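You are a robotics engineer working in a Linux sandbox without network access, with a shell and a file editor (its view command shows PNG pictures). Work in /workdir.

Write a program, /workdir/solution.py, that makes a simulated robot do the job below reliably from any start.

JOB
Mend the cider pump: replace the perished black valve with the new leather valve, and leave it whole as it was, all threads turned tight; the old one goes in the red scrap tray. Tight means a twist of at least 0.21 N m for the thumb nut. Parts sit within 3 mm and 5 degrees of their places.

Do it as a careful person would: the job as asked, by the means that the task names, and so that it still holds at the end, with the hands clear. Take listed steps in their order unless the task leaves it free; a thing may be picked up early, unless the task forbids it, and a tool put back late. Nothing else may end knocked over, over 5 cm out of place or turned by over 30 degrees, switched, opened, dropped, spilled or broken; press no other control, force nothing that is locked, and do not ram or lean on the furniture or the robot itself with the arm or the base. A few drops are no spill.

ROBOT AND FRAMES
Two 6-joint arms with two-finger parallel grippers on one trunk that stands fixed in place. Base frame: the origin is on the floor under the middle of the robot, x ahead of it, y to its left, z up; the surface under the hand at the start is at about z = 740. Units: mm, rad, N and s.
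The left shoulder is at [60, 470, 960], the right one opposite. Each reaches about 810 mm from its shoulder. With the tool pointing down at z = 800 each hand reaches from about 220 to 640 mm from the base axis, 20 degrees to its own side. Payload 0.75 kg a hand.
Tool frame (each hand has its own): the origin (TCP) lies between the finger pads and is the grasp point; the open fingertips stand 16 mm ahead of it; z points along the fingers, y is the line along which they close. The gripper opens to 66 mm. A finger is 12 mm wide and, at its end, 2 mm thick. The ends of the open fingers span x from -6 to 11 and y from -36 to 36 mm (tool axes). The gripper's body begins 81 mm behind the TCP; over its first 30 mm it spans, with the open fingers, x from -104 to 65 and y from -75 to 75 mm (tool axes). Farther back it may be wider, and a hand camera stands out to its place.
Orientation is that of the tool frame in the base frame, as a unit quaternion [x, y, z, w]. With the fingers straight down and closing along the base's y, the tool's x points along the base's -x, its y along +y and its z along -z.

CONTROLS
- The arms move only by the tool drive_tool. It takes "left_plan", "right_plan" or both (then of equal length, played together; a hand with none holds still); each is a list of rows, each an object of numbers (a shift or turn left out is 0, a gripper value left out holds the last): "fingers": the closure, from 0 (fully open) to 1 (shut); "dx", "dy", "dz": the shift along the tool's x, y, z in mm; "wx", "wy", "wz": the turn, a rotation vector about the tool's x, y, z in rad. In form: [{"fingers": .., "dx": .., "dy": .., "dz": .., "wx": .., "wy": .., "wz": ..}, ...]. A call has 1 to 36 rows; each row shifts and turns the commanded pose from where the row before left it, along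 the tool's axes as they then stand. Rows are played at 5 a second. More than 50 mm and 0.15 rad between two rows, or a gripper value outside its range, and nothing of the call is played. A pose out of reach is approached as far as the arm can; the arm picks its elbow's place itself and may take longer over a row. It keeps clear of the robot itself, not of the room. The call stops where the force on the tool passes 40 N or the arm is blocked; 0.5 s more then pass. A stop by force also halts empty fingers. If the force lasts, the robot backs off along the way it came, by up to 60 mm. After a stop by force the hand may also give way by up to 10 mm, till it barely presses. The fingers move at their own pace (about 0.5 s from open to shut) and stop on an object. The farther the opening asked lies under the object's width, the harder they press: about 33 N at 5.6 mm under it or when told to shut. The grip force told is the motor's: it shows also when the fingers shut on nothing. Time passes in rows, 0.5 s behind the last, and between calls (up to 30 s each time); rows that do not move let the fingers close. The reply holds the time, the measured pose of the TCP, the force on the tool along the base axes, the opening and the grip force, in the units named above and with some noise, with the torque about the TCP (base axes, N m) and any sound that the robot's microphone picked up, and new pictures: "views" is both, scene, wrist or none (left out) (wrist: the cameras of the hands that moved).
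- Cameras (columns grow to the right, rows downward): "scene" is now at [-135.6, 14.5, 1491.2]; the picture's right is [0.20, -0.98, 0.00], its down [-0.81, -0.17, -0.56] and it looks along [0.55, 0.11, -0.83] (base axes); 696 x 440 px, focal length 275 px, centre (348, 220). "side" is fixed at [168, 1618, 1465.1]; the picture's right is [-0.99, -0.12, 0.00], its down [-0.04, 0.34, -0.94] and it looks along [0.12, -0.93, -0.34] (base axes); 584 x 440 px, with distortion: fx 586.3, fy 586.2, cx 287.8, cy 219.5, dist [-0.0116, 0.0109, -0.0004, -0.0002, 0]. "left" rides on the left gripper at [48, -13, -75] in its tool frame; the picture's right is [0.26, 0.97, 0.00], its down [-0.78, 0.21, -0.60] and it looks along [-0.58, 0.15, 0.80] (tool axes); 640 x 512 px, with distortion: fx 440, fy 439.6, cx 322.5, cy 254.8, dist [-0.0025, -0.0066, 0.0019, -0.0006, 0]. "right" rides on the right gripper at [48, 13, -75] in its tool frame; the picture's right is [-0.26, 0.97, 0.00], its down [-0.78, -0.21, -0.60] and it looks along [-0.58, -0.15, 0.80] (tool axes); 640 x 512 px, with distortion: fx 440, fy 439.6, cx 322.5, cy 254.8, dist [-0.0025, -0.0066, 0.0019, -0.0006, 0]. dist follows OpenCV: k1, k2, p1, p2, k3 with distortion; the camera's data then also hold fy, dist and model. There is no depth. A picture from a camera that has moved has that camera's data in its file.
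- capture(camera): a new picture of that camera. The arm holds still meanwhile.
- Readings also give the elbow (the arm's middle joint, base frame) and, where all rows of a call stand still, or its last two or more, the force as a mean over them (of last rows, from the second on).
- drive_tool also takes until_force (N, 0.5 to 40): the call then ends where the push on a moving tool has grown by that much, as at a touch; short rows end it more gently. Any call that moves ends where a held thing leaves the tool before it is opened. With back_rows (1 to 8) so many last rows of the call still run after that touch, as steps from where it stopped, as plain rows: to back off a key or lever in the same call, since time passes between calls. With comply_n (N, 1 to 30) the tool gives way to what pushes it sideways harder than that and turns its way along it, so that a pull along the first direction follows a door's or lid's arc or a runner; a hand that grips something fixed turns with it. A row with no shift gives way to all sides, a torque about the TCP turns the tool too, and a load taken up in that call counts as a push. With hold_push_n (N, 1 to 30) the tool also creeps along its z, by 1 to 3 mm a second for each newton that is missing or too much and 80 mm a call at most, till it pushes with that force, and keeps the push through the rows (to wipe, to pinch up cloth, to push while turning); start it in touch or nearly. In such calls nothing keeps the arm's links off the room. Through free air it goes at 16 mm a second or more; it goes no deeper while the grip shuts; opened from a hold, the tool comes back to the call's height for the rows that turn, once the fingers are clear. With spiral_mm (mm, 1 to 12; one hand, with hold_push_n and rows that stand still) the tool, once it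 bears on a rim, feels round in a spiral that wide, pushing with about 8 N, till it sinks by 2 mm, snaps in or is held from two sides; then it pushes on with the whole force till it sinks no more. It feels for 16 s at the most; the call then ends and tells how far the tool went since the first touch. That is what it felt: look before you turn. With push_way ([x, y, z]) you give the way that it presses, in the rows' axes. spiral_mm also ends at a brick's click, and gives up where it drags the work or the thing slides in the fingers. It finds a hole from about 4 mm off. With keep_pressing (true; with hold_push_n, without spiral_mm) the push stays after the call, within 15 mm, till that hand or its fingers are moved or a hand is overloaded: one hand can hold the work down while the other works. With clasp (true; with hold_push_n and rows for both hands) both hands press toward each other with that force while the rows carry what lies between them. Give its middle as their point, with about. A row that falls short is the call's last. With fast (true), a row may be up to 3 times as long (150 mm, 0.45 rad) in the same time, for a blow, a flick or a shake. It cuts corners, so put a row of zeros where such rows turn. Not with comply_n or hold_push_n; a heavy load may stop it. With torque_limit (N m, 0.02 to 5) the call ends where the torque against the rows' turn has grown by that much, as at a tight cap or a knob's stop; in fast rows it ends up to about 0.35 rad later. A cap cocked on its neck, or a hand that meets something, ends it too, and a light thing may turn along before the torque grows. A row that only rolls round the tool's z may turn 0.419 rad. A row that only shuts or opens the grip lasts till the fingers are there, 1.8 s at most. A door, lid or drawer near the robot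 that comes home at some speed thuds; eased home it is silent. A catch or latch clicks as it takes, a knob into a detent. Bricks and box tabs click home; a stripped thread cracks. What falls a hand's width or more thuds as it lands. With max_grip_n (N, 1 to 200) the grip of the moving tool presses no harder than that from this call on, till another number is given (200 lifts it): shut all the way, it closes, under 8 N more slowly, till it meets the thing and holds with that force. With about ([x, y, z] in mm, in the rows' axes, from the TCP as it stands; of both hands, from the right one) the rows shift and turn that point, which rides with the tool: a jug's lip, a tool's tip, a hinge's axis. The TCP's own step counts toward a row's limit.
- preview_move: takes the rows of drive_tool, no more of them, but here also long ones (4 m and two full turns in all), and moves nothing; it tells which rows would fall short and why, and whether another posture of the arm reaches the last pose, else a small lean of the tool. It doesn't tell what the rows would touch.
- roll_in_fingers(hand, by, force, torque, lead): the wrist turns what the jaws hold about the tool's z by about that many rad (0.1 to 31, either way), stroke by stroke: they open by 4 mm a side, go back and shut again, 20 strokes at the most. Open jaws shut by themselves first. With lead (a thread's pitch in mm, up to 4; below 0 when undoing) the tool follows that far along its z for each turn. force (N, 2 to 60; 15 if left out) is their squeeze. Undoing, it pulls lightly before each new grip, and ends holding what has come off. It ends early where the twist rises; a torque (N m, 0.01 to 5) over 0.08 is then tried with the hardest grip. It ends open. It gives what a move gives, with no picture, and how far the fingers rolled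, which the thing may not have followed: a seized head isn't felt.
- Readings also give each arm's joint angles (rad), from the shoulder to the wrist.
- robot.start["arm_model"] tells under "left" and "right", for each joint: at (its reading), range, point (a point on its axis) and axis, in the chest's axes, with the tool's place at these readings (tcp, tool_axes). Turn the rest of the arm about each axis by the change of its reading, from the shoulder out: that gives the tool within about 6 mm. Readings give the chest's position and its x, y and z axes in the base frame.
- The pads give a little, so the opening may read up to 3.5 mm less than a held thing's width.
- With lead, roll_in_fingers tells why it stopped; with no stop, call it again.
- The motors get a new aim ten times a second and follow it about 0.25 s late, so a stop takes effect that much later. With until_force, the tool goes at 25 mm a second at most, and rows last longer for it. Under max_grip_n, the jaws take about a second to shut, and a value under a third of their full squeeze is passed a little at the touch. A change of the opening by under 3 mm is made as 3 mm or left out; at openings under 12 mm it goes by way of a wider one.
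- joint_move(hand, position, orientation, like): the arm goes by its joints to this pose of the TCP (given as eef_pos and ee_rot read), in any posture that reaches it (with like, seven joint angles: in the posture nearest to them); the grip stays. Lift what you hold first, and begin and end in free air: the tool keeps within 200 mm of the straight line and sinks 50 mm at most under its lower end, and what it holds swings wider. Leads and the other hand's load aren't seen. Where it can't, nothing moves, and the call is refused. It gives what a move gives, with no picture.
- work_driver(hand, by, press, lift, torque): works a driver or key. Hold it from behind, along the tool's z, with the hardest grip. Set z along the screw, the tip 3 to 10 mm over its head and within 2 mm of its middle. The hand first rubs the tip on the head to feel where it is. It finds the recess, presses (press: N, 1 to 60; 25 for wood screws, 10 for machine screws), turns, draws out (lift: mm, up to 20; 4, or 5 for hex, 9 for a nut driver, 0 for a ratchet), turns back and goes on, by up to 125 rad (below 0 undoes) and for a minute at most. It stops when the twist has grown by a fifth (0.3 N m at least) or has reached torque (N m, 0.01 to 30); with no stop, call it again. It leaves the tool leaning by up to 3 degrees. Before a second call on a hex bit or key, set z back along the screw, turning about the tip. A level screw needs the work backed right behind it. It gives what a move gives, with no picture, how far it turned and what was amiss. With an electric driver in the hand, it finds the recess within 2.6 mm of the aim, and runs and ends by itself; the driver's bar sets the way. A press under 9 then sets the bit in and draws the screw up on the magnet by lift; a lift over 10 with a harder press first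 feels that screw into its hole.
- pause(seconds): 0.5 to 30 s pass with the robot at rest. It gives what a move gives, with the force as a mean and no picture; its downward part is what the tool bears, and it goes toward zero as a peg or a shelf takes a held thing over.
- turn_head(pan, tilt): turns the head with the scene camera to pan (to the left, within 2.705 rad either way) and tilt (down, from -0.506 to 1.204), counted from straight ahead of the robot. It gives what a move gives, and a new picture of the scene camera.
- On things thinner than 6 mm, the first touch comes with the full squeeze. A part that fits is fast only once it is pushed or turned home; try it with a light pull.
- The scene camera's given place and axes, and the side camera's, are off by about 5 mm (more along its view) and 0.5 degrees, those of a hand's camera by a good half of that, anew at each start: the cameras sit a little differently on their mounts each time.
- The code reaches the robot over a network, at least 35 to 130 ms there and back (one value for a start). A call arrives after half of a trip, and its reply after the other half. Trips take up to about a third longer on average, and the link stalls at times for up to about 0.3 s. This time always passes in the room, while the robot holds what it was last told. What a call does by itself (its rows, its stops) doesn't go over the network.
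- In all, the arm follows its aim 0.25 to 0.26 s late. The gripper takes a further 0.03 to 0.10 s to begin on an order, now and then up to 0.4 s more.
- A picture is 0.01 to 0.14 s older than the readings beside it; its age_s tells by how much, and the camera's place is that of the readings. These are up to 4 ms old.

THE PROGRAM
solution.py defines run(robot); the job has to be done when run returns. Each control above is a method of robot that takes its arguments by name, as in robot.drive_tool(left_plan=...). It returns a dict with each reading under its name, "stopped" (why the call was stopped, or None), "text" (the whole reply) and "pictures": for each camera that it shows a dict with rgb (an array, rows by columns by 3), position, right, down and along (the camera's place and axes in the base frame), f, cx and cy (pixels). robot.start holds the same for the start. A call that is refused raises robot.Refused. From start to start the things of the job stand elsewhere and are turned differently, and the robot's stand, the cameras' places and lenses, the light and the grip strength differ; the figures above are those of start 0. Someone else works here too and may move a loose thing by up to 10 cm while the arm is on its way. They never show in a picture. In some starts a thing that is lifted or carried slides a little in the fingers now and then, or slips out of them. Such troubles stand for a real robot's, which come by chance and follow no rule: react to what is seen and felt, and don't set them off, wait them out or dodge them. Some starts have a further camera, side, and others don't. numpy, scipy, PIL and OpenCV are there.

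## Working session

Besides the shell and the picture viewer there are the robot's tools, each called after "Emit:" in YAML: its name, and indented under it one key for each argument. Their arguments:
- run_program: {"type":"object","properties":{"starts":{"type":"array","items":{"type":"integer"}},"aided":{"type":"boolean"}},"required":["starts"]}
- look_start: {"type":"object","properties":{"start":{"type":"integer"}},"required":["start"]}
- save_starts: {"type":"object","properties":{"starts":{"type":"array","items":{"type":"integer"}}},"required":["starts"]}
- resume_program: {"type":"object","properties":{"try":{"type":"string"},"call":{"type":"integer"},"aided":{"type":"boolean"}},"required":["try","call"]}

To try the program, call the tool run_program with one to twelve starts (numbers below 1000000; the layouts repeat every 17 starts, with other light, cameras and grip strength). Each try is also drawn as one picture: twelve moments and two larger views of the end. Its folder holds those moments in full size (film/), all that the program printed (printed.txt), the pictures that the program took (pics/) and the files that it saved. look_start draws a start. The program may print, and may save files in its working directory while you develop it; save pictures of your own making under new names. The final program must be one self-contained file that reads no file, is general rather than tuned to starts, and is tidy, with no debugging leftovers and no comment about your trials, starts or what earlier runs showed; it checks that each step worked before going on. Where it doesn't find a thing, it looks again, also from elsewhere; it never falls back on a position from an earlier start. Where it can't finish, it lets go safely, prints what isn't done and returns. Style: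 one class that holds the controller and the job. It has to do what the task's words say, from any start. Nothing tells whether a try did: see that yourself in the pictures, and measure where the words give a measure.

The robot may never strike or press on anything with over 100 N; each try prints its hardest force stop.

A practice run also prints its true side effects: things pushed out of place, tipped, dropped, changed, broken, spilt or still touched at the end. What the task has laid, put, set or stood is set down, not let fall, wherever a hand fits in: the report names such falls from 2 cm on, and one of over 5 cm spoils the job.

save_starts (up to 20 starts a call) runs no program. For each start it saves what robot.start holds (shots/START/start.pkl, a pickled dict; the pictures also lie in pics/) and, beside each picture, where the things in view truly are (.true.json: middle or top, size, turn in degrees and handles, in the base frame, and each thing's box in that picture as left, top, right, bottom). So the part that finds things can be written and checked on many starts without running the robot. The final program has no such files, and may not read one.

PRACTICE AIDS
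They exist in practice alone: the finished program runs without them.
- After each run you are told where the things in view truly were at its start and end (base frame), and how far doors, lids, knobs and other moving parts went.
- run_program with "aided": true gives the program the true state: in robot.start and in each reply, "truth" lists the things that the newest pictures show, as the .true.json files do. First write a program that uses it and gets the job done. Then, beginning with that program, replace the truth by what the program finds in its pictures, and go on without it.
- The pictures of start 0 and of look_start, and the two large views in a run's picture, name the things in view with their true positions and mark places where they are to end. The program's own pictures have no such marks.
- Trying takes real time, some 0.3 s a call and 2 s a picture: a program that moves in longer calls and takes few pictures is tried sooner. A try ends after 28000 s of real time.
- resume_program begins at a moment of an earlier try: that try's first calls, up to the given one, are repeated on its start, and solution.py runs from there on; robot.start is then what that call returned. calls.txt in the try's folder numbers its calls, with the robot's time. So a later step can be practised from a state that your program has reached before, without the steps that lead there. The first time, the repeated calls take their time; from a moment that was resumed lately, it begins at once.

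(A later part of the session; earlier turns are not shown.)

```bash
cd /workdir && cat src/n_world.py src/o_plan.py
```

```text
    # ------------------------------------------------------------ where the parts are

    def pose(self, name):
        if name == 'table':
            return np.eye(4)
        if name in SIDES:
            return self.tool(name)
        return self.pose(self.things[name].parent) @ self.things[name].place

    def note(self, name, parent, pose):
        self.things[name] = Record(parent=parent, place=inverse(self.pose(parent)) @ pose)

    def group(self, name):
        """The part or hand, with all that rests on it."""
        return [name] + [member for child, thing in self.things.items() if thing.parent == name
                         for member in self.group(child)]

    def holder(self, name):
        return next((hand for hand in SIDES if name in self.group(hand)), None)

    def scene(self, without=()):
        return [(PARTS[name], self.pose(name)) for name in self.things if name not in without]

    def shape(self, name):
        """The names and solids of what is fitted to a picture together with the part."""
        names = [member for member in self.group(name) if member in (name, 'barrel', 'head', 'knob')]
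        back = inverse(self.pose(name))
        return names, [solid for member in names for solid in placed(PARTS[member].solids, back @ self.pose(member))]

    # ------------------------------------------------------------ looking

    def calibrate_cameras(self):
        for hand in SIDES:
            picture = self.now['pictures'][hand]
            self.mounts[hand], _ = calibrate(picture, inverse(self.read(hand)) @ camera_pose(picture), self.width(hand))

    def view(self, hand):
        picture = self.robot.capture(camera=hand)['pictures'][hand]
        view = make_view(picture, self.tool(hand) @ self.mounts[hand])
        mask_fingers(view, self.mounts[hand], self.width(hand))
        return view

    def match(self, view, name, guesses, spread, reach, alone=False):
        """The best fit of a part near one of the guesses; None if the picture doesn't show it there."""
        names, solids = ([name], PARTS[name].solids) if alone else self.shape(name)
        others = [(thing.solids, pose) for thing, pose in self.scene(names + ['dish'])]
        fits = [fit(view, solids, guess, np.repeat(spread, (2, 1, 2, 1)), others, reach) for guess in guesses]
        colour = PARTS[name].colour * (1 if len(guesses) > 1 else 0.4)
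        fits = [seen for seen in fits if seen.quality >= PARTS[name].quality and seen.colour >= colour
                and seen.count >= (90 if name == 'foot' else 25)]
        return max(fits, key=lambda seen: seen.quality + seen.colour / 2, default=None)

    def discover(self, view, name):
        """Searches the whole picture for a part that stands on the table, and notes it if it is there."""
        guesses = scan(view, self.shape(name)[1], PARTS[name].yaws, 4)
        seen = self.match(view, name, guesses, (25, 20, 0.08, 0.2 if len(PARTS[name].yaws) > 1 else 0.001), 24)
        if seen is None or abs(seen.pose[2, 3] - TABLE) > 45:
            return False
        x, y, z = seen.pose[:3, 3]
        if name == 'foot':
            self.belief[self.slots['foot']] = x, y, heading(seen.pose[:3, 0])
            self.doubt[self.slots['foot'], self.slots['foot']] += np.diag(FOOT_SPREAD ** 2)
            z = TABLE
        self.note(name, 'table', standing(x, y, z, heading(seen.pose[:3, 0])))
        return True

    def fix(self, hand, view):
        """Learns from the picture how the hand stands to the pump."""
        for reach in (21, 75):
            seen = self.match(view, 'foot', [self.pose('foot')], (25, 25, 0.1, 0.1), reach)
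            if seen is not None:
                self.learn(hand, seen, middle_of(self.shape('foot')[1]))
                view.pose = self.tool(hand) @ self.mounts[hand]
                return
        raise LookupError('foot')

    def sight(self, hand, name, view=None):
        """Looks at a part that is not in the hand and notes where it stands."""
        view = view or self.view(hand)
        parent = self.things[name].parent
        if name in self.group('foot'):
            self.fix(hand, view)
            if name not in ('guard', 'new valve') or parent != 'foot':
                return
        turning = 0.1 if name in ('tray', 'barrel') else 0.001
        for reach in (24, 90):
            spread, reach = ((3, 0.3, 0.003, 0.001), 18) if parent == 'foot' else ((15, 8, 0.02, turning), reach)
            seen = self.match(view, name, [self.pose(name)], spread, reach)
            if seen is not None:
                return self.note(name, parent, standing(*seen.pose[:3, 3], heading(seen.pose[:3, 0])))
        raise LookupError(name)

    def check_hold(self, hand, name, view):
        """Makes sure that the part is still in the fingers, and notes how it sits there."""
        least, most = PARTS[name].widths
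        if not least < self.width(hand) < most:
            raise LookupError(name)
        seen = self.match(view, name, [self.pose(name)], (2.5, 4, 0.03, 0.001), 30, alone=True)
        if seen is not None:
            self.note(name, hand, seen.pose)

    def gaze(self, hand, target, distance):
        """Brings the hand's camera to that distance from the target, looking at it between the jaws."""
        mount, radial = self.mounts[hand], heading(target - self.arms[hand].shoulder)
        if len(self.group(hand)) == 1 and self.width(hand) < FULL_WIDTH - 3:
            self.jaws(hand, FULL_WIDTH)
        for lean, share in product((0.0, 0.25, 0.5), (0.5, 0, 1)):
            axes = aimed(share * radial, lean)
            tool = frame(target - axes @ (mount[:3, :3] @ unit((0, -0.08, 1)) * distance + mount[:3, 3]), axes)
            if self.merit(hand, [tool], self.outside(hand), self.scene(self.group(hand))) > 0.95:
                self.travel(hand, tool)
                return True
        return False

    def seek(self, name):
        """Looks over the table, beginning where the part was last thought to be, till it is found."""
        last = self.pose(name)[:2, 3]
        spots = sorted(LOOKOUTS, key=lambda spot: np.linalg.norm(spot - last))
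        for distance, (x, y) in product((450, 370), [last] + spots):
            hand = 'left' if y >= 0 else 'right'
            if self.holder('barrel') == hand or not self.gaze(hand, np.array([x, y, TABLE + 50]), distance):
                continue
            if self.discover(self.view(hand), name) and self.confirm(name):
                return
        raise RuntimeError(f'I cannot find the {name}')

    def confirm(self, name):
        """Has a second, nearer look at a part that seems to have been found."""
        middle = self.pose(name)[:3, 3] + UP * PARTS[name].top / 2
        hand = 'left' if middle[1] >= 0 else 'right'
        try:
            self.gaze(hand, middle, 330 if name == 'foot' else 280)
            self.sight(hand, name)
        except LookupError:
            return False
        return True

    # ------------------------------------------------------------ finding room

    def outside(self, hand):
        """Points, in the tool's axes, all over the hand and what it holds."""
        back = inverse(self.tool(hand))
        return np.vstack([hand_skin(self.width(hand))] + [apply(back @ self.pose(name), PARTS[name].skin)
                                                          for name in self.group(hand)[1:]])

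    def merit(self, hand, tools, points, scene):
        """From 1 down, how well the arm reaches all the poses and how much room it has there."""
        arm, worst, postures = self.arms[hand], 1.0, []
        for tool in tools:
            postures.append(self.joints_for(hand, tool))
            worst = min(worst, ease(arm, postures[-1]) / (0.3 if tool is tools[0] else 0.12))
            if worst < 0.2:
                return worst
        for tool, joints in zip(tools, postures):
            worst = min(worst, room(arm, joints, tool, points, scene))
            if worst < 0.2:
                break
        return worst

    def merits(self, hand, name, tools):
        """The merit and the joints of each pose for gripping the part or letting go; the wrist stays off the back."""
        thing = PARTS[name]
        points, scene = hand_skin(thing.opening, tips=False), self.scene(self.group(name))
        merits = [-1.0 if tool[0, 2] < -0.15 and tool[0, 3] - 230 * tool[0, 2] > 490 else
                  self.merit(hand, [tool, backed(tool, up=thing.lift), backed(tool, thing.standoff)], points, scene)
                  for tool in tools]
        return np.array(merits), np.array([self.joints_for(hand, tool) if merit > 0 else np.zeros(6)
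                                           for tool, merit in zip(tools, merits)])

    def strain(self, name, first, last):
        """What it costs in merit to carry the part from one posture to another; the barrel has to stay upright."""
        change = np.abs(last - first).max(-1)
        return 0.03 * change + (change > 1.9) * (name == 'barrel')

    def best_turn(self, name, parent, place, turns):
        """The turn of its place at which the held part is best set down, and the merit of that."""
        hand, places = self.holder(name), [place @ standing(0, 0, 0, angle) for angle in turns]
        merits, postures = self.merits(hand, name, [self.goal(name, parent, option) for option in places])
        merits = merits - self.strain(name, self.joints(hand), postures)
        return places[safest(merits)], merits.max()

    def passable(self, hand, path, ends, points, scene):
        """Whether the path keeps room enough, but for what it lacks close to its ends (pairs of place and room)."""
        arm, lean = self.arms[hand], self.tool(hand)[2, :3]
        if path is None or np.abs(np.diff(path, axis=0)).max(initial=0) > 0.4:
            return False
        for joints in path[2::4] + path[::4] + path[1::2]:
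            tool = self.tool_at(hand, joints)
            needed = min([1.8] + [slack - 0.3 + np.linalg.norm(tool[:3, 3] - place) / 45 for place, slack in ends])
            tilted = self.holder('barrel') == hand and np.linalg.norm(tool[2, :3] - lean) > 0.15
            if ease(arm, joints) < 0.02 or tilted or room(arm, joints, tool, points, scene) < needed:
                return False
        return True

    def route(self, hand, goal):
        """A clear way to the goal as joint paths: drawing back, crossing over, and coming in."""
        start, points, scene = self.tool(hand), self.outside(hand), self.scene(self.group(hand))
        ends = [(tool[:3, 3], room(self.arms[hand], self.joints(hand), tool, points, scene)) for tool in (start, goal)]
        for detours in (SHORT_DETOURS, WIDE_DETOURS):
            ways = [[(start, [], 0)], [(goal, [], 0)]]
            for (found, end), (back, up, inward, aside, lean) in product(zip(ways, (start, goal)), detours[1:]):
                way = heading(self.arms[hand].shoulder - end[:3, 3])
                via, sideways = backed(end, back, up), level(way + np.pi / 2)
                via = nudged(via, np.r_[level(way) * inward + sideways * aside, sideways * lean], via[:3, 3])
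                leg = self.straight(hand, start, via) if end is start else self.straight(hand, via, goal)
                if self.passable(hand, leg, ends, points, scene):
                    found.append((via, leg, back + up + inward + abs(aside) + 200 * lean))
            pairs = sorted(product(*ways), key=lambda pair: pair[0][2] + pair[1][2])
            for ((first, leaving, _), (last, coming, _)), crossing in product(pairs, (self.straight, self.swing)):
                across = crossing(hand, first, last)
                if self.passable(hand, across, ends, points, scene):
                    return leaving, across, coming
        raise RuntimeError(f'I find no clear way for the {hand} hand')

    def travel(self, hand, goal):
        self.rest('left' if hand == 'right' else 'right')
        self.follow(hand, goal)

    def follow(self, hand, goal):
        paces = (12, 16, 12) if self.holder('barrel') == hand else (22, 38, 22)
        for path, pace in zip(self.route(hand, goal), paces):
            if path and self.glide(hand, path, pace):
                raise LookupError('foot')

    def rest(self, hand):
        """Takes the hand out of the way, high up on its own side."""
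        if not self.motors[hand].resting:
            self.follow(hand, frame((300, 380 * SIDES[hand], 1060), DOWN))
            self.motors[hand].resting = True

    def parking(self, name):
        """Free places on the table for the part, the handiest first."""
        here, size = self.pose(name)[:2, 3], PARTS[name].radius
        scene, places = self.scene(self.group(name)), []
        for x, y in PARKING:
            spot = np.array([[x, y, TABLE + 3], [x, y, TABLE + 20]])
            free = min(distance(thing.solids, pose, spot).min() for thing, pose in scene) - size
            cost = np.linalg.norm(spot[0, :2] - here) + 3 * max(0, 70 - free) + 2 * max(0, 180 - abs(y))
            if name == 'barrel':
                cost += sum(8 * max(0, 230 - np.linalg.norm(spot[0, :2] - self.pose(site)[:2, 3] + (60, 0)))
                            for site in ('foot', 'dish', 'tray')) + 5 * max(0, 240 - abs(y))
            elif name in NUTS:
                cost -= 1.5 * x
            if free > 25:
                places.append((cost, x, y))
        return [standing(x, y, TABLE) for _, x, y in sorted(places)]

    def grip_for(self, name, targets, hands, keep_yaw=False, leans=None):
        """The hand and hold that take the part from where it stands to the first target that serves."""
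        source, best, tables = self.pose(name), Record(merit=0.45, hand=None), {}
        for target, lean, hand in product(targets, leans or PARTS[name].leans, hands):
            holds = [grasp(name, way, lean) for way in TURNS]
            if (hand, lean) not in tables:
                tables[hand, lean] = self.merits(hand, name, [source @ hold for hold in holds])
            here, first = tables[hand, lean]
            here = np.where((name == 'barrel') & (np.abs(TURNS - np.pi / 2) > 0.35), -1, here)
            if here.max() <= best.merit:
                continue
            there, last = self.merits(hand, name, [target @ hold for hold in holds])
            merits = np.minimum(here[:, None], there) - self.strain(name, first[:, None], last)
            merits = merits.diagonal() if keep_yaw else merits.max(1)
            if merits.max() > best.merit:
                best = Record(merit=merits.max() + 0.05, hand=hand, hold=holds[safest(merits)], target=target)
            if best.merit > 0.85:
                break
        return best if best.hand else None

    def own_hands(self, name):
        """Both hands, the one on the part's side first."""
        aside = self.pose(name)[1, 3] - (self.pose('foot')[1, 3] if name in NUTS else 0)
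        return sorted(SIDES, key=lambda hand: -SIDES[hand] * aside)

    def turning(self, name, hands, arcs):
        """The best strokes for a nut, by rolling an upright wrist or in true arcs about the rod; None if none."""
        seat, scene = self.pose('foot') @ SEATS[name][1], self.scene([name])
        points, best = hand_skin(PARTS[name].opening, tips=False), None
        longest = 1.1 if arcs else 1.3
        for lean, hand in product(STROKE_LEANS if arcs else STROKE_LEANS[:3], hands):
            bonus = -8 * lean - 0.15 * hands.index(hand)
            radial = heading(-apply(inverse(seat), self.arms[hand].shoulder))
            for slant in (0.0,) if arcs or not lean else (0.0, -0.35, 0.35, -0.7, 0.7):
                if best and best.score > longest + bonus - 0.01:
                    break
                base = grasp(name, radial + slant, lean)
                first, count = longest_run([
                    ease(self.arms[hand], self.joints_for(hand, backed(tool, PARTS[name].standoff, 7))) > 0.05
                    and self.merit(hand, [tool, backed(tool, up=7)], points, scene) > 0.6
                    for tool in (seat @ turned(base, way, arcs) for way in TURNS)])
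                span = min(0.1 * (count - 1), longest)
                if span > 0.55 and (not best or span + bonus > best.score):
                    best = Record(score=span + bonus, hand=hand, span=span, lean=lean, arcs=arcs,
                                  hold=turned(base, TURNS[first] + 0.05 * (count - 1), arcs))
        return best

    def strokes_for(self, name, rolls=True):
        hands = self.own_hands(name)
        strokes = rolls and self.turning(name, hands, False) or self.turning(name, hands, True)
        if strokes is None:
            raise RuntimeError(f'neither hand can turn the {name}')
        return strokes
```

```bash
cd /workdir && cat src/p_job.py src/z_run.py
```

```text
    # ------------------------------------------------------------ taking and putting

    def approach(self, hand, name, hold):
        """Brings the open jaws round the part, looking at it twice on the way in."""
        self.jaws(hand, PARTS[name].opening)
        for _ in range(4):
            planned = self.pose(name)
            self.travel(hand, backed(planned @ hold, PARTS[name].standoff))
            self.sight(hand, name)
            if np.linalg.norm(gap(planned, self.pose(name), (0, 0, 0))[:3]) < 14:
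                break
            if self.merits(hand, name, [self.pose(name) @ hold])[0].max() < 0.3:
                raise LookupError(None)
        near = backed(self.pose(name) @ hold, 0.6 * PARTS[name].standoff)
        self.move(hand, near)
        self.settle(hand, near, (2, 4, 0.04, 0.04), tries=3)
        self.sight(hand, name)
        self.move(hand, backed(self.pose(name) @ hold, 2), pace=9)
        self.centre(hand, name, hold)

    def centre(self, hand, name, hold):
        self.settle(hand, self.pose(name) @ hold, (1.2, 1.6, 0.03, 0.03), PARTS[name].pad)
        self.relax(hand)

    def clamp(self, hand, name):
        least, most = PARTS[name].widths
        if not least < self.jaws(hand, 0) < most:
            self.withdraw(hand, name)
            raise LookupError(name)

    def withdraw(self, hand, name):
        self.jaws(hand, PARTS[name].opening)
        self.move(hand, backed(self.tool(hand), 0.75 * PARTS[name].standoff))

    def lift(self, hand, name):
        """Takes the part in the shut jaws over from what it stood on."""
        start, stood = self.tool(hand), self.things[name]
        place = inverse(start) @ self.pose(name)
        place[1, 3] -= apply(place, UP * PARTS[name].height)[1]
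        self.things[name] = Record(parent=hand, place=place)
        if name == 'barrel':
            height = self.slide(hand, start, (0, 0, 0), 31 if stood.parent == 'foot' else 8, force=2.5)
            if height < 26 and stood.parent == 'foot':
                self.slide(hand, start, (0, 0, 0), -5)
                self.release(name, stood.parent, stood.place)
                raise LookupError(None)
            self.things['knob'].place = SUNK_KNOB
        self.move(hand, backed(start, up=PARTS[name].lift), pace=7)
        self.check_hold(hand, name, self.view(hand))

    def take(self, name, grip):
        self.approach(grip.hand, name, grip.hold)
        self.clamp(grip.hand, name)
        self.lift(grip.hand, name)

    def goal(self, name, parent, place):
        """The tool's pose that has the held part at a place on the parent."""
        return self.pose(parent) @ place @ inverse(self.things[name].place)

    def point(self, name, height=0.0):
        """A point on the axis of the held part, in the tool's axes."""
        return apply(self.things[name].place, UP * height)

    def review(self, hand, name, parent):
        """Looks at the held part and at what it is to stand on."""
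        view = self.view(hand)
        if parent != 'table':
            self.sight(hand, parent, view)
        self.check_hold(hand, name, view)
        return view

    def bring(self, name, parent, place, turns):
        """Carries the held part to just over its place, at the best of the turns; gives the place so turned."""
        hand = self.holder(name)
        for _ in range(4):
            chosen, merit = self.best_turn(name, parent, place, turns)
            if merit < 0.15:
                raise LookupError(None)
            planned = self.goal(name, parent, chosen)
            self.travel(hand, backed(planned, up=PARTS[name].lift))
            self.review(hand, name, parent)
            if np.linalg.norm(gap(planned, self.goal(name, parent, chosen), self.point(name))[:3]) < 12:
                return chosen
        raise LookupError(parent)

    def release(self, name, parent, place):
        hand, pose, target = self.holder(name), self.pose(name), self.pose(parent) @ place
        self.note(name, parent, standing(*pose[:2, 3], target[2, 3], heading(pose[:3, 0])))
        self.relax(hand)
        self.withdraw(hand, name)
        self.sight(hand, name)

    def put(self, name, parent, place, keep_yaw=False):
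        """Sets the held part down at a place on the parent."""
        hand, exact = self.holder(name), parent == 'foot'
        place = self.bring(name, parent, place, [0.0] if keep_yaw else TURNS)
        if name == 'barrel' and exact:
            self.insert_barrel(hand)
            return self.release(name, parent, place)
        for _ in range(4):
            hover = backed(self.goal(name, parent, place), up=17 if exact else 8)
            self.move(hand, hover, pace=7)
            self.settle(hand, hover, (1.5 if exact else 5, 3, 0.025, 0.04), self.point(name))
            if exact:
                self.review(hand, name, parent)
                self.settle(hand, backed(self.goal(name, parent, place), up=11), (0.8, 2.5, 0.025, 0.03), self.point(name))
            height = self.slide(hand, self.goal(name, parent, place), self.point(name), -5 if exact else -14)
            if height < (3 if exact else 9):
                return self.release(name, parent, place)
        raise LookupError(None)

    def persist(self, step, *arguments):
        """Tries a step until it says that it is done, setting right what goes amiss on the way."""
        amiss = []
        for _ in range(8):
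            try:
                while amiss:
                    self.recover(amiss[-1])
                    amiss.pop()
                if step(*arguments):
                    return
            except LookupError as trouble:
                amiss = [name for name in amiss if name != trouble.args[0]] + [trouble.args[0]]
        raise RuntimeError(f'it went wrong too often with the {arguments[0]}')

    def recover(self, name):
        """Looks for a part that was not where it should be, and frees the hands."""
        hand = self.holder(name)
        if hand:
            self.note(name, 'table', standing(*self.pose(name)[:2, 3], TABLE))
        if name:
            self.seek(name)
        for hand in SIDES:
            for held in self.group(hand)[1:2]:
                self.set_aside(held)

    def set_aside(self, name):
        for enough, spot in product((0.85, 0.4), self.parking(name)):
            if self.best_turn(name, 'table', spot, TURNS)[1] > enough:
                return self.put(name, 'table', spot)
        raise RuntimeError(f'there is no room for the {name}')

    def park(self, name):
        """Takes a part off the pump and stands it on the table."""
        if self.things[name].parent != 'table':
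            grip = self.grip_for(name, self.parking(name), self.own_hands(name))
            if grip is None:
                raise RuntimeError(f'I cannot get at the {name}')
            self.take(name, grip)
            self.put(name, 'table', grip.target)
        return True

    def fetch(self, name, target, hands, keep_yaw=False, leans=None):
        """Takes up a part so that it can go to the target, passing it across the table if one hand can't do both."""
        for _ in range(3):
            grip = self.grip_for(name, [target], hands, keep_yaw, leans)
            if grip is not None:
                return self.take(name, grip)
            self.pass_across(name, target, hands, leans)
        raise RuntimeError(f'I cannot get the {name} to its place')

    def pass_across(self, name, target, hands, leans):
        now = self.things[name]
        ends = [self.arms[hand].shoulder for hand in SIDES] if len(hands) > 1 else [self.arms[hands[0]].shoulder]
        for spot in sorted(self.parking(name), key=lambda spot: np.linalg.norm(spot[:3, 3] - ends, axis=1).max())[:30]:
            self.things[name] = Record(parent='table', place=spot)
            onward = self.grip_for(name, [target], hands, leans=leans)
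            self.things[name] = now
            grip = onward and self.grip_for(name, [spot], self.own_hands(name))
            if grip and min(grip.merit, onward.merit) > 0.55:
                self.take(name, grip)
                return self.put(name, 'table', spot)
        raise RuntimeError(f'I find no place to pass the {name} across')

    def install(self, name, parent, place, within):
        """Brings a part to its place on the parent; tells whether it stands within so many mm of it."""
        keep_yaw = name in ('guard', 'barrel')
        self.fetch(name, self.pose(parent) @ place, self.own_hands(name), keep_yaw)
        self.put(name, parent, place, keep_yaw)
        return np.linalg.norm(self.things[name].place[:2, 3] - place[:2, 3]) < within

    # ------------------------------------------------------------ the barrel, with the head and plunger on it

    def check_head(self, hand, free):
        """Notes how the loose head lies on the held barrel; gives the gap under it, which is none if it is free."""
        view = self.review(hand, 'barrel', 'foot')
        seen = self.match(view, 'head', [self.pose('head')], (3, 3, 0.02, 0.06), 24, alone=True)
        if seen is None:
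            return 0.0
        place = inverse(self.pose('barrel')) @ seen.pose
        self.things['head'].place = standing(*place[:2, 3], 100, heading(place[:3, 0]))
        if free:
            self.things['barrel'].place = self.things['barrel'].place @ frame(UP * (place[2, 3] - 100))
        return place[2, 3] - 100

    def insert_barrel(self, hand):
        """Threads the barrel over the guard, the head's ears over the rods, and the barrel into its socket."""
        seat = SEATS['barrel'][1]
        for attempt in range(8):
            self.check_head(hand, free=True)
            upright = standing(0, 0, 0, -heading(self.things['head'].place[:3, 0]))
            aside = level(2.4 * attempt) * min(attempt, 2) * 0.8
            over_guard = self.goal('barrel', 'foot', frame(aside + self.things['guard'].place[:3, 3]) @ upright)
            self.settle(hand, backed(over_guard, up=31), (0.9, 2, 0.015, 0.02), self.point('barrel'))
            if self.slide(hand, over_guard, self.point('barrel'), 21, 1.0) < 24.5 and self.thread_ears(hand):
                seated = self.goal('barrel', 'foot', seat @ upright)
                self.settle(hand, backed(seated, up=7), (0.9, 2, 0.015, 0.03), self.point('barrel'), tries=4)
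                if self.slide(hand, seated, self.point('barrel'), -5) < 2.7:
                    self.things['knob'].place = SEATS['knob'][1]
                    return
            self.settle(hand, backed(over_guard, up=33), (2.5, 3, 0.03, 0.03), self.point('barrel'), tries=4)
        raise LookupError(None)

    def thread_ears(self, hand):
        for attempt in range(6):
            self.check_head(hand, free=True)
            aside = level(2.4 * attempt) * min(attempt, 2) * 0.5
            head = frame(aside) @ SEATS['barrel'][1] @ SEATS['head'][1]
            goal = self.goal('barrel', 'foot', head @ inverse(self.things['head'].place))
            point = self.point('barrel', 100)
            self.settle(hand, backed(goal, up=20), (0.8, 2, 0.02, 0.012), point)
            self.slide(hand, goal, point, 9, 1.5)
            if self.check_head(hand, free=False) < 3:
                return True
            self.settle(hand, backed(goal, up=21), (2, 2, 0.03, 0.03), point, tries=4)
        return False

    # ------------------------------------------------------------ the nuts

    def wind(self, name, angle):
        place = self.things[name].place
        place[2, 3] = np.clip(place[2, 3] + angle * THREAD_PITCH / (2 * np.pi), SEATS[name][1][2, 3], ROD_TOP)

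    def turns_to(self, name, height):
        """The angle by which a nut has to be turned to stand at that height on its rod."""
        return (height - self.things[name].place[2, 3]) / THREAD_PITCH * 2 * np.pi

    def recentre(self, hand, name, hold):
        self.jaws(hand, PARTS[name].opening)
        self.sight(hand, name)
        self.move(hand, self.pose(name) @ hold, pace=30)
        self.centre(hand, name, hold)

    def twist(self, name, strokes, angle, **options):
        """Turns the gripped nut anticlockwise by the angle."""
        hand = strokes.hand
        if strokes.arcs:
            stopped = self.swivel(hand, (inverse(self.tool(hand)) @ self.pose(name))[:3, 3], angle, **options)
        else:
            stopped = self.roll(hand, angle, **options)
        if self.width(hand) < PARTS[name].widths[0]:
            self.withdraw(hand, name)
            raise LookupError('foot')
        self.wind(name, angle)
        return stopped

    def spin(self, name, strokes, way, most):
        """Takes a nut on its rod and yields each time that it is gripped anew for a stroke in that way."""
        hand, angle = strokes.hand, way * strokes.span
        first = turned(strokes.hold, -angle / 2, strokes.arcs)
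        self.approach(hand, name, first)
        self.clamp(hand, name)
        for count in range(1, int(most / strokes.span) + 2):
            yield angle
            if strokes.arcs or count % 7 == 0 or self.now['stopped'] or self.width(hand) > PARTS[name].widths[1]:
                self.recentre(hand, name, first)
                self.clamp(hand, name)
            else:
                rows = [{'wz': angle / 4}] * 4
                self.motors[hand].aim = self.motors[hand].aim - (0, 0, 0, 0, 0, angle)
                self.drive(hand, [{'fingers': 1 - (PARTS[name].opening - 2) / FULL_WIDTH}, *rows, {}, {'fingers': 1.0}])
        self.withdraw(hand, name)

    def comes_away(self, hand):
        """Pulls lightly at the nut in the jaws; tells whether it follows."""
        start = self.tool(hand)
        self.edge(hand, backed(start, up=3), (2, 1, 0.05, 0.05), (0, 0, 0), pull=2.5)
        if self.tool(hand)[2, 3] - start[2, 3] > 5:
            return True
        self.relax(hand)
        return False

    def unscrew(self, name):
        """Turns a nut off its rod and stands it on the table; an upright hand may turn it on past the rod's end."""
        if self.things[name].parent != 'foot':
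            return True
        strokes = self.strokes_for(name)
        hand = strokes.hand
        for angle in self.spin(name, strokes, 1, self.turns_to(name, ROD_TOP) + 14):
            self.twist(name, strokes, angle)
            if self.turns_to(name, ROD_TOP) < (6 if strokes.arcs else 0.1):
                held = inverse(self.tool(hand)) @ self.pose(name)
                if self.comes_away(hand):
                    self.note(name, 'foot', self.tool(hand) @ held)
                    self.lift(hand, name)
                    self.set_aside(name)
                    return True
        self.wind(name, -12)
        return False

    def start_thread(self, name):
        """Sets a nut on the tip of its rod and turns it till the thread has caught."""
        if self.things[name].parent == 'foot':
            return True
        tip = frame((SEATS[name][1][0, 3], 0, ROD_TOP))
        plans = filter(None, (self.turning(name, [hand], arcs=True) for hand in SIDES))
        direct = [arcs for arcs in plans if self.grip_for(name, [self.pose('foot') @ tip], [arcs.hand], leans=[arcs.lean])]
        arcs = max(direct, key=lambda plan: plan.score) if direct else self.strokes_for(name, rolls=False)
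        hand, first = arcs.hand, turned(arcs.hold, arcs.span / 2, True)
        self.fetch(name, self.pose('foot') @ tip, [hand], leans=[arcs.lean])
        way = heading(first[:3, 1]) - heading(inverse(self.things[name].place)[:3, 1])
        place = self.bring(name, 'foot', tip, [way])
        for _ in range(6):
            self.move(hand, backed(self.goal(name, 'foot', place), up=6), pace=8)
            for _ in range(2):
                self.review(hand, name, 'foot')
                self.settle(hand, backed(self.goal(name, 'foot', place), up=4), (0.7, 1.8, 0.03, 0.06), self.point(name))
            self.slide(hand, self.goal(name, 'foot', place), self.point(name), -5)
            self.swivel(hand, self.point(name), -arcs.span, press=1.5)
            if not self.comes_away(hand):
                self.things[name] = Record(parent='foot', place=tip)
                self.withdraw(hand, name)
                return True
        raise LookupError(None)

    def tighten(self, name):
        """Turns a nut down to the head, and then on in small steps till the wrist feels it tight."""
        strokes, seat = self.strokes_for(name), SEATS[name][1][2, 3]
        for angle in self.spin(name, strokes, -1, 25 - self.turns_to(name, seat)):
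            near = self.turns_to(name, seat) > -10
            if self.twist(name, strokes, angle, **({'torque_limit': 0.15} if near else {})) and near:
                self.recentre(strokes.hand, name, turned(strokes.hold, strokes.span / 2, strokes.arcs))
                tight = self.wring(name, strokes) >= TIGHT + 0.2 * strokes.lean
                self.jaws(strokes.hand, PARTS[name].opening)
                if tight:
                    self.withdraw(strokes.hand, name)
                    return True
        return False

    def wring(self, name, strokes):
        """Turns the nut on by small steps; gives the greatest twist that it took."""
        hand, most = strokes.hand, 0.0
        self.clamp(hand, name)
        for _ in range(int(strokes.span / 0.1)):
            self.twist(name, strokes, -0.1)
            most = max(most, -self.read(hand)[:3, 2] @ self.now[hand + '_wrist_torque'])
            if most > FIRM + 0.2 * strokes.lean:
                break
        self.relax(hand)
        return most

    # ------------------------------------------------------------ the job

    def survey(self):
        """Finds the pump, the new valve and the tray."""
        self.calibrate_cameras()
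        for name, y in (('foot', 0), ('new valve', 330), ('tray', -330)):
            self.note(name, 'table', standing(np.mean(BENCH[0]), y, 0))
        for name, (parent, place) in SEATS.items():
            self.things[name] = Record(parent=parent, place=place.copy())
        for name in ('foot', 'tray', 'new valve'):
            self.seek(name)
        self.note('dish', 'table', standing(*self.pose('new valve')[:2, 3], TABLE))
        for hand in SIDES:
            if self.gaze(hand, self.pose('foot')[:3, 3] + UP * 90, 300):
                self.sight(hand, 'foot')
        return True

    def steps(self):
        valve_seat = SEATS['old valve']
        return ([('find the parts', lambda _: self.survey(), 'search')]
                + [(f'take off the {nut}', self.unscrew, nut) for nut in NUTS]
                + [('lift off the barrel, plunger and head', self.park, 'barrel'),
                   ('take out the valve guard', self.park, 'guard'),
                   ('lay the old valve in the scrap tray', self.install, 'old valve', 'tray', TRAY_FLOOR, 25),
                   ('seat the new valve', self.install, 'new valve', *valve_seat, 2.7),
                   ('put back the valve guard', self.install, 'guard', *SEATS['guard'], 1.8),
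                   ('put back the barrel, plunger and head', self.install, 'barrel', *SEATS['barrel'], 5)]
                + [(f'start the {nut} on its rod', self.start_thread, nut) for nut in NUTS[::-1]]
                + [(f'tighten the {nut}', self.tighten, nut) for nut in NUTS])

    def let_go(self):
        """Sets down whatever is still held, and takes the hands clear."""
        for hand in SIDES:
            try:
                for name in self.group(hand)[1:2]:
                    self.set_aside(name)
                self.rest(hand)
            except (LookupError, RuntimeError, self.robot.Refused) as trouble:
                print(f'The {hand} hand could not be cleared: {trouble}')

    def mend(self):
        steps = self.steps()
        try:
            while steps:
                self.persist(*steps[0][1:])
                print('Done:', steps.pop(0)[0])
        except (LookupError, RuntimeError, self.robot.Refused) as trouble:
            print(f'Stopped, as {trouble}. Not done:', '; '.join(step[0] for step in steps))
        self.let_go()


def run(robot):
    PumpMender(robot).mend()
```

```bash
cd /workdir && cat dev.py mock.py; cat x2.py; cat rep.py
```

```text
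import pickle,time,traceback
np.set_printoptions(suppress=True,linewidth=200,precision=1)
TRUE={'foot':'cider pump foot','barrel':'copper barrel','head':'pump head','guard':'valve guard','old valve':'perished black valve','new valve':'new leather valve','tray':'red scrap tray'}
class Counted:
    def __init__(s,r,n=0): s.r=r;s.n=n;s.start=r.start;s.Refused=r.Refused;s.truth=None
    def __getattr__(s,k):
        def call(**a):
            out=getattr(s.r,k)(**a);s.n+=1
            if k=='capture': s.truth=out.get('truth')
            for l in out['text'].split('\n'):
                if 'sound' in l.lower() or 'hear' in l.lower(): print('  #%d SOUND'%s.n,l[:150])
            if out.get('stopped'): print('  #%d STOP'%s.n,out['stopped'][:130])
            return out
        return call
class Dev(PumpMender):
    STATE=('motors','belief','doubt','mounts','things','arms')
    def __init__(s,robot):
        s.log=[];s.calls=[];s.marks={};s.first=0
        if RESUME:
            L=pickle.load(open('/workdir/runs/%s/log.pkl'%RESUME[0],'rb'));n,st=L['marks'][RESUME[1]]
            s.robot=Counted(robot,n);s.now=st.pop('now');s.__dict__.update(pickle.loads(st['p']));s.first=RESUME[1];s.slots=st['slots'];s.marks={k:v for k,v in L['marks'].items() if k<RESUME[1]}
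            assert abs(robot.start['time']-s.now['time'])<3,'not the resumed moment'
            for m in s.motors.values():
                if not hasattr(m,'pivot'): m.pivot=np.array([280.,0,1090]);m.lag=LAG_MEAN;m.doubt=np.diag(LAG_SPREAD**2)
        else: super().__init__(Counted(robot))
    def p(s,*a): print('  #%d t%.0f'%(s.robot.n,s.now['time']),*a)
    def drive(s,h,rows,**o):
        r=super().drive(h,rows,**o);m=s.motors[h]
        s.calls.append(dict(n=s.robot.n,h=h,aim=m.aim.copy(),q=s.joints(h),lag=m.lag.copy(),pivot=m.pivot,F=np.array(s.now[h+'_contact_force']),M=np.array(s.now[h+'_wrist_torque']),w=s.width(h),stop=r,tool=s.tool(h),rows=len(rows),fing='fingers' in rows[0] or 'dx' not in rows[0],held=s.group(h)[1:2]))
        return r
    def view(s,h):
        v=super().view(h);v.i=len(s.log)
        s.log.append(dict(h=h,tag='#%d'%s.robot.n,jpg=cv2.imencode('.jpg',v.rgb,[1,95])[1],pose=v.pose,focal=v.focal,centre=v.centre,mount=s.mounts[h],width=s.width(h),tool=s.tool(h),truth=s.robot.truth,world={n:s.pose(n) for n in s.things},fits=[]))
        return v
    def match(s,view,name,guesses,spread,reach,alone=False):
        global fit
        old=fit;got=[]
        def spy(*a): got.append(old(*a));return got[-1]
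        fit=spy
        try: r=super().match(view,name,guesses,spread,reach,alone)
        finally: fit=old
        if got:
            b=r or max(got,key=lambda f:f.quality+f.colour/2)
            s.log[view.i]['fits'].append((name,alone,b.pose,view.pose,r is not None,b.quality,b.colour,b.count))
            s.p('v%d %s %s q%.2f c%.2f n%d'%(view.i,name,'ok' if r else 'BAD',b.quality,b.colour,b.count),'d',b.pose[:3,3]-guesses[0][:3,3] if len(guesses)==1 else b.pose[:3,3],'tilt %.1f'%np.degrees(np.arccos(min(1,b.pose[2,2]))),s.err(name,b.pose) if name!='foot' else '')
        return r
    def err(s,name,pose):
        T=[o for o in s.robot.truth or [] if 'centre' in o and o['name']==TRUE.get(name,'thumb nut')]
        if not T: return ''
        o=min(T,key=lambda o:np.linalg.norm(pose[:2,3]-o['centre'][:2]));c=apply(pose,(0,-17.5*(name=='head'),o['size'][2]/2-(name=='head')))
        F=[o for o in s.robot.truth if 'centre' in o and o['name']==TRUE['foot']]
        off=np.r_[s.pose('foot')[:2,3]-F[0]['centre'][:2],0] if F else 0
        return 'err %s true %s yaw %.0f tilt %.0f'%(c-o['centre']-off,o['centre'],o['yaw'],o['tilt'])
    def slide(s,h,goal,point,end,force=2.):
        n=s.robot.n;r=super().slide(h,goal,point,end,force);s.p('slide to %.0f x%d: %.1f aside'%(end,s.robot.n-n,r),np.degrees(gap(s.tool(h),goal,point)[3:]),gap(s.tool(h),goal,point)[:2],'F',s.now[h+'_contact_force']);return r
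    def settle(s,h,goal,within,point=(0,0,0),tries=8):
        n=s.robot.n;super().settle(h,goal,within,point,tries);g=gap(s.tool(h),goal,point);s.p('settle x%d'%(s.robot.n-n),g[:3],np.degrees(g[3:]))
    def clamp(s,h,n):
        try: super().clamp(h,n)
        finally: s.p('clamp',h,n,s.width(h),s.now[h+'_gripper_force'])
    def comes_away(s,h):
        z=s.tool(h)[2,3];r=super().comes_away(h);s.p('pull',r,'%.1f'%(s.tool(h)[2,3]-z),s.width(h));return r
    def wring(s,n,k): c=s.robot.n;r=super().wring(n,k);s.p('wring %.2f x%d'%(r,s.robot.n-c),s.width(k.hand));return r
    def recover(s,n): s.p('RECOVER',n);super().recover(n)
    def turning(s,n,hands,arcs):
        b=super().turning(n,hands,arcs)
        if b: s.p('turning',arcs,b.hand,'span %.1f lean %.2f'%(b.span,b.lean))
        return b
    def take(s,n,g): s.p('take',n,g.hand,'lean %.2f merit %.2f to'%(np.arccos(-g.hold[2,2]),g.merit),g.target[:3,3]);super().take(n,g)
    def follow(s,h,g):
        t=s.now['time'];super().follow(h,g);s.p('went',h,g[:3,3],'off',s.tool(h)[:3,3]-g[:3,3],'%.0fs'%(s.now['time']-t))
    def steps(s): return super().steps()[s.first:LAST]
    def persist(s,step,*a):
        k=s.first;s.first+=1;s.p('=== STEP',k,a[0])
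        s.marks[k]=(s.robot.n,dict(p=pickle.dumps({n:getattr(s,n) for n in s.STATE}),slots=s.slots,now={n:v for n,v in s.now.items() if n!='pictures'}))
        super().persist(step,*a)
def run(robot):
    import sys,os,io,contextlib
    d=Dev(robot);buf=io.StringIO()
    try:
        with contextlib.redirect_stdout(buf):
            try: d.mend()
            except Exception: print(traceback.format_exc())
    finally:
        t=buf.getvalue();open('dev.txt','w').write(t);pickle.dump(dict(log=d.log,marks=d.marks,calls=d.calls,arms=d.arms),open('log.pkl','wb'))
        print('t%.0f'%d.now['time'],' | '.join([l.strip()[:110] for l in t.split('\n') if any(k in l for k in ('RECOVER','Stopped','SOUND','Error','could not'))][:8]),'| steps done:',t.count('Done:'))
import pickle,json,glob,sys,time
exec(''.join(open(f).read() for f in sorted(glob.glob('/workdir/src/[a-y]_*.py'))))
np.set_printoptions(suppress=True,linewidth=200,precision=2)
def truth(i):
    S=pickle.load(open(f'/workdir/shots/{i%17}/start.pkl','rb'));T={}
    for f in glob.glob(f'/workdir/shots/{i%17}/pics/*.true.json'):
        for o in json.load(open(f))['things']:
            if 'centre' in o: T[o['name']]=o
    def P(n,z,d): o=T.get(n,d);return standing(o['centre'][0],o['centre'][1],z,np.radians(o['yaw']))
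    W={'foot':P('cider pump foot',740,0),'new valve':P('new leather valve',744,dict(centre=(450,380),yaw=0)),'tray':P('red scrap tray',740,dict(centre=(520,-300),yaw=0))}
    if i>=17:
        r=np.random.default_rng(i)
        while 1:
            f=(r.uniform(310,465),r.uniform(-100,120));v=(r.uniform(400,505),r.uniform(200,490));t=(r.uniform(430,590),r.uniform(-380,-100))
            if np.hypot(*np.subtract(f,v))>215 and np.hypot(*np.subtract(f,t))>215: break
        W={'foot':standing(*f,740,r.uniform(-2.3,-.75)),'new valve':standing(*v,744),'tray':standing(*t,740,r.uniform(-.3,.3))}
    return S,W
class Fake:
    class Refused(Exception): pass
    def __init__(s,S): s.start=S;s.now=dict(S);s.now['stopped']=None;s.t=0;s.cmd={};s.q={};s.grip=24
    def drive_tool(s,**k):
        h='left' if 'left_plan' in k else 'right';rows=k[h+'_plan'];assert 1<=len(rows)<=36;s.t+=.65+.2*len(rows);arm=s.m.arms[h]
        if h not in s.cmd: s.cmd[h]=s.m.read(h);s.q[h]=s.m.joints(h)
        for r in rows:
            d=[r.get(a,0) for a in ('dx','dy','dz','wx','wy','wz')];s.cmd[h]=s.cmd[h]@frame(d[:3],turn(d[3:]))
            a=solve(arm,s.cmd[h]);assert a is not None and a[2]>.2,'short';s.q[h]=np.clip(s.q[h],a-PLAY,a+PLAY)
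            if 'fingers' in r: s.now[h+'_width']=max(66*(1-r['fingers']),s.grip if r['fingers']==1 else 0);s.t+=.3
        T=forward(arm,s.q[h])[0];s.now[h+'_eef_pos']=T[:3,3];s.now[h+'_ee_rot']=Rotation.from_matrix(T[:3,:3]).as_quat();s.now[h+'_joint angles']=np.insert(s.q[h],2,0)
        return dict(s.now)
class M(PumpMender):
    def __init__(s,i):
        S,s.W=truth(i);r=Fake(S);r.m=s;super().__init__(r);s.out=[];s.views=0
    def calibrate_cameras(s):
        for h in SIDES: s.mounts[h]=inverse(s.read(h))@camera_pose(s.now['pictures'][h])
    def view(s,h): s.views+=1;return Record(pose=s.tool(h)@s.mounts[h],focal=np.array([440,440.]),centre=np.array([320,256.]))
    def discover(s,v,n):
        p=project(v,s.W[n][:3,3])
        if not(40<p[0]<600 and 30<p[1]<400): return False
        s.note(n,'table',s.W[n]);return True
    def sight(s,h,n,view=None): s.views+=view is None
    def check_hold(s,*a): pass
    def check_head(s,*a,**k): return 0
    def clamp(s,h,n): s.robot.grip=np.mean(PARTS[n].widths);super().clamp(h,n)
    def lower(s,h,g,p,deepest=-8): s.settle(h,backed(g,up=max(0,deepest)),(1,1,.02,.02),p);return max(0,deepest)
    def comes_away(s,h): return s.holder(NUTS[0]) is None and s.holder(NUTS[1]) is None
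    def stroke(s,h,n,a,*g,**o): s.robot.grip=26;super().stroke(h,n,a,*g,**o);return bool(o) and s.things[n].place[2,3]<=156
    def wring(s,h,n): return .35
    def strokes_for(s,n,arcs):
        t=time.time();b=super().strokes_for(n,arcs)
        if len(s.out)<6: s.out.append('%s%s %.1f/%.2f'%('arc' if arcs else 'rol',b.hand[0],b.span,b.lean))
        return b
    def take(s,n,g):
        if n not in NUTS: s.out.append('%s:%s%.1f m%.1f'%(n[:3],g.hand[0],np.arccos(-g.hold[2,2]),g.merit))
        super().take(n,g)
    def release(s,n,p,pl):
        if p=='table': s.out.append('>(%d,%d)'%tuple(pl[:2,3]))
        super().release(n,p,pl)
    def recover(s,n): s.out.append('RECOVER %s'%n);super().recover(n)
    def route(s,h,g):
        try: return super().route(h,g)
        except RuntimeError:
            pts,sc=s.outside(h),s.scene(s.group(h))
            print('NOWAY',h,[(T[:3,3],s.joints_for(h,T),round(room(s.arms[h],s.joints(h),T,pts,sc),1)) for T in (s.tool(h),g)],s.group(h));raise
    def travel(s,h,g):
        if V: print('travel',h,g[:3,3],'way %.2f lean %.2f'%(heading(g[:3,1])-1.57,np.arccos(-g[2,2])),s.joints_for(h,g),flush=True)
        super().travel(h,g)
V=0
if __name__=='__main__':
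    import traceback
    V='v' in sys.argv
    for i in [int(a) for a in sys.argv[1:] if a!='v']:
        m=M(i);t=time.time()
        try:
            for st in m.steps(): m.persist(*st[1:])
            m.let_go();r='OK'
        except Exception as e:
            r='FAIL %s: %r'%(st[0],e)
            if V or not isinstance(e,RuntimeError): traceback.print_exc()
        print(i,m.W['foot'][:2,3].round(),round(np.degrees(heading(m.W['foot'][:3,0]))),r,'sim %.0f cpu %.0f views %d'%(m.robot.t,time.time()-t,m.views),' '.join(m.out),flush=True)

rng=np.random.default_rng(5)
def wiggles(s,h,count,loaded=False):
    done=0;tries=0
    while done<count and tries<4000:
        tries+=1;sd=SIDES[h];pts,scene=s.outside(h),s.scene(s.group(h))
        if loaded:
            T=s.tool(h);goal=frame((rng.uniform(290,470),sd*rng.uniform(-130,380),rng.uniform(880,1030)),turn(UP*(rng.uniform(-.7,.7)-heading(T[:3,2])))@s.R0@np.eye(3))
            goal[:3,:3]=turn(UP*(rng.uniform(-.7,.7)-heading(s.R0[:,2])))@s.R0
        else: goal=frame((rng.uniform(280,500),sd*rng.uniform(-130,400),rng.uniform(820,1000)),aimed(rng.uniform(-1.5,1.5),rng.choice([0,.2,.6,.9,1.22])))
        q=s.joints_for(h,goal)
        if ease(s.arms[h],q)<.13 or np.abs(q-s.joints(h)).max()>1.6: continue
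        P=apply(goal,pts)
        if P[:,2].min()<795 or P[:,0].max()>545 or distance(ROBOT,np.eye(4),P).min()<45 or min(distance(t.solids,p,P).min() for t,p in scene)<55: continue
        try: s.travel(h,goal)
        except RuntimeError: continue
        except LookupError: continue
        A=s.motors[h].aim.copy();sg=rng.choice([-1,1],6);d=np.array([.018,.05,.035,.04,.04,.03])*sg
        for a,b in ((0,1),(1,-1),(-1,0)): s.send(h,[A+d*x for x in np.linspace(a,b,4)[1:]])
        done+=1
    s.p('wiggles',h,done,tries)
if RESUME:
    old_take=Dev.take
    def xtake(s,n,g):
        if n=='barrel': wiggles(s,g.hand,12)
        old_take(s,n,g)
        if n=='barrel': s.R0=(s.tool(g.hand)@s.things[n].place)[:3,:3];s.R0=aligning(s.R0[:,2],UP)@s.tool(g.hand)[:3,:3];wiggles(s,g.hand,22,True)
    Dev.take=xtake
else:
    def xun(s,n):
        for h in SIDES: wiggles(s,h,24)
        raise RuntimeError('x')
    Dev.unscrew=xun
def rep(f,a,b):
    f='/workdir/src/'+[n for n in __import__('os').listdir('/workdir/src') if n.startswith(f+'_')][0] if len(f)==1 else f
    s=open(f).read();assert a in s,(f,a);open(f,'w').write(s.replace(a,b))
```

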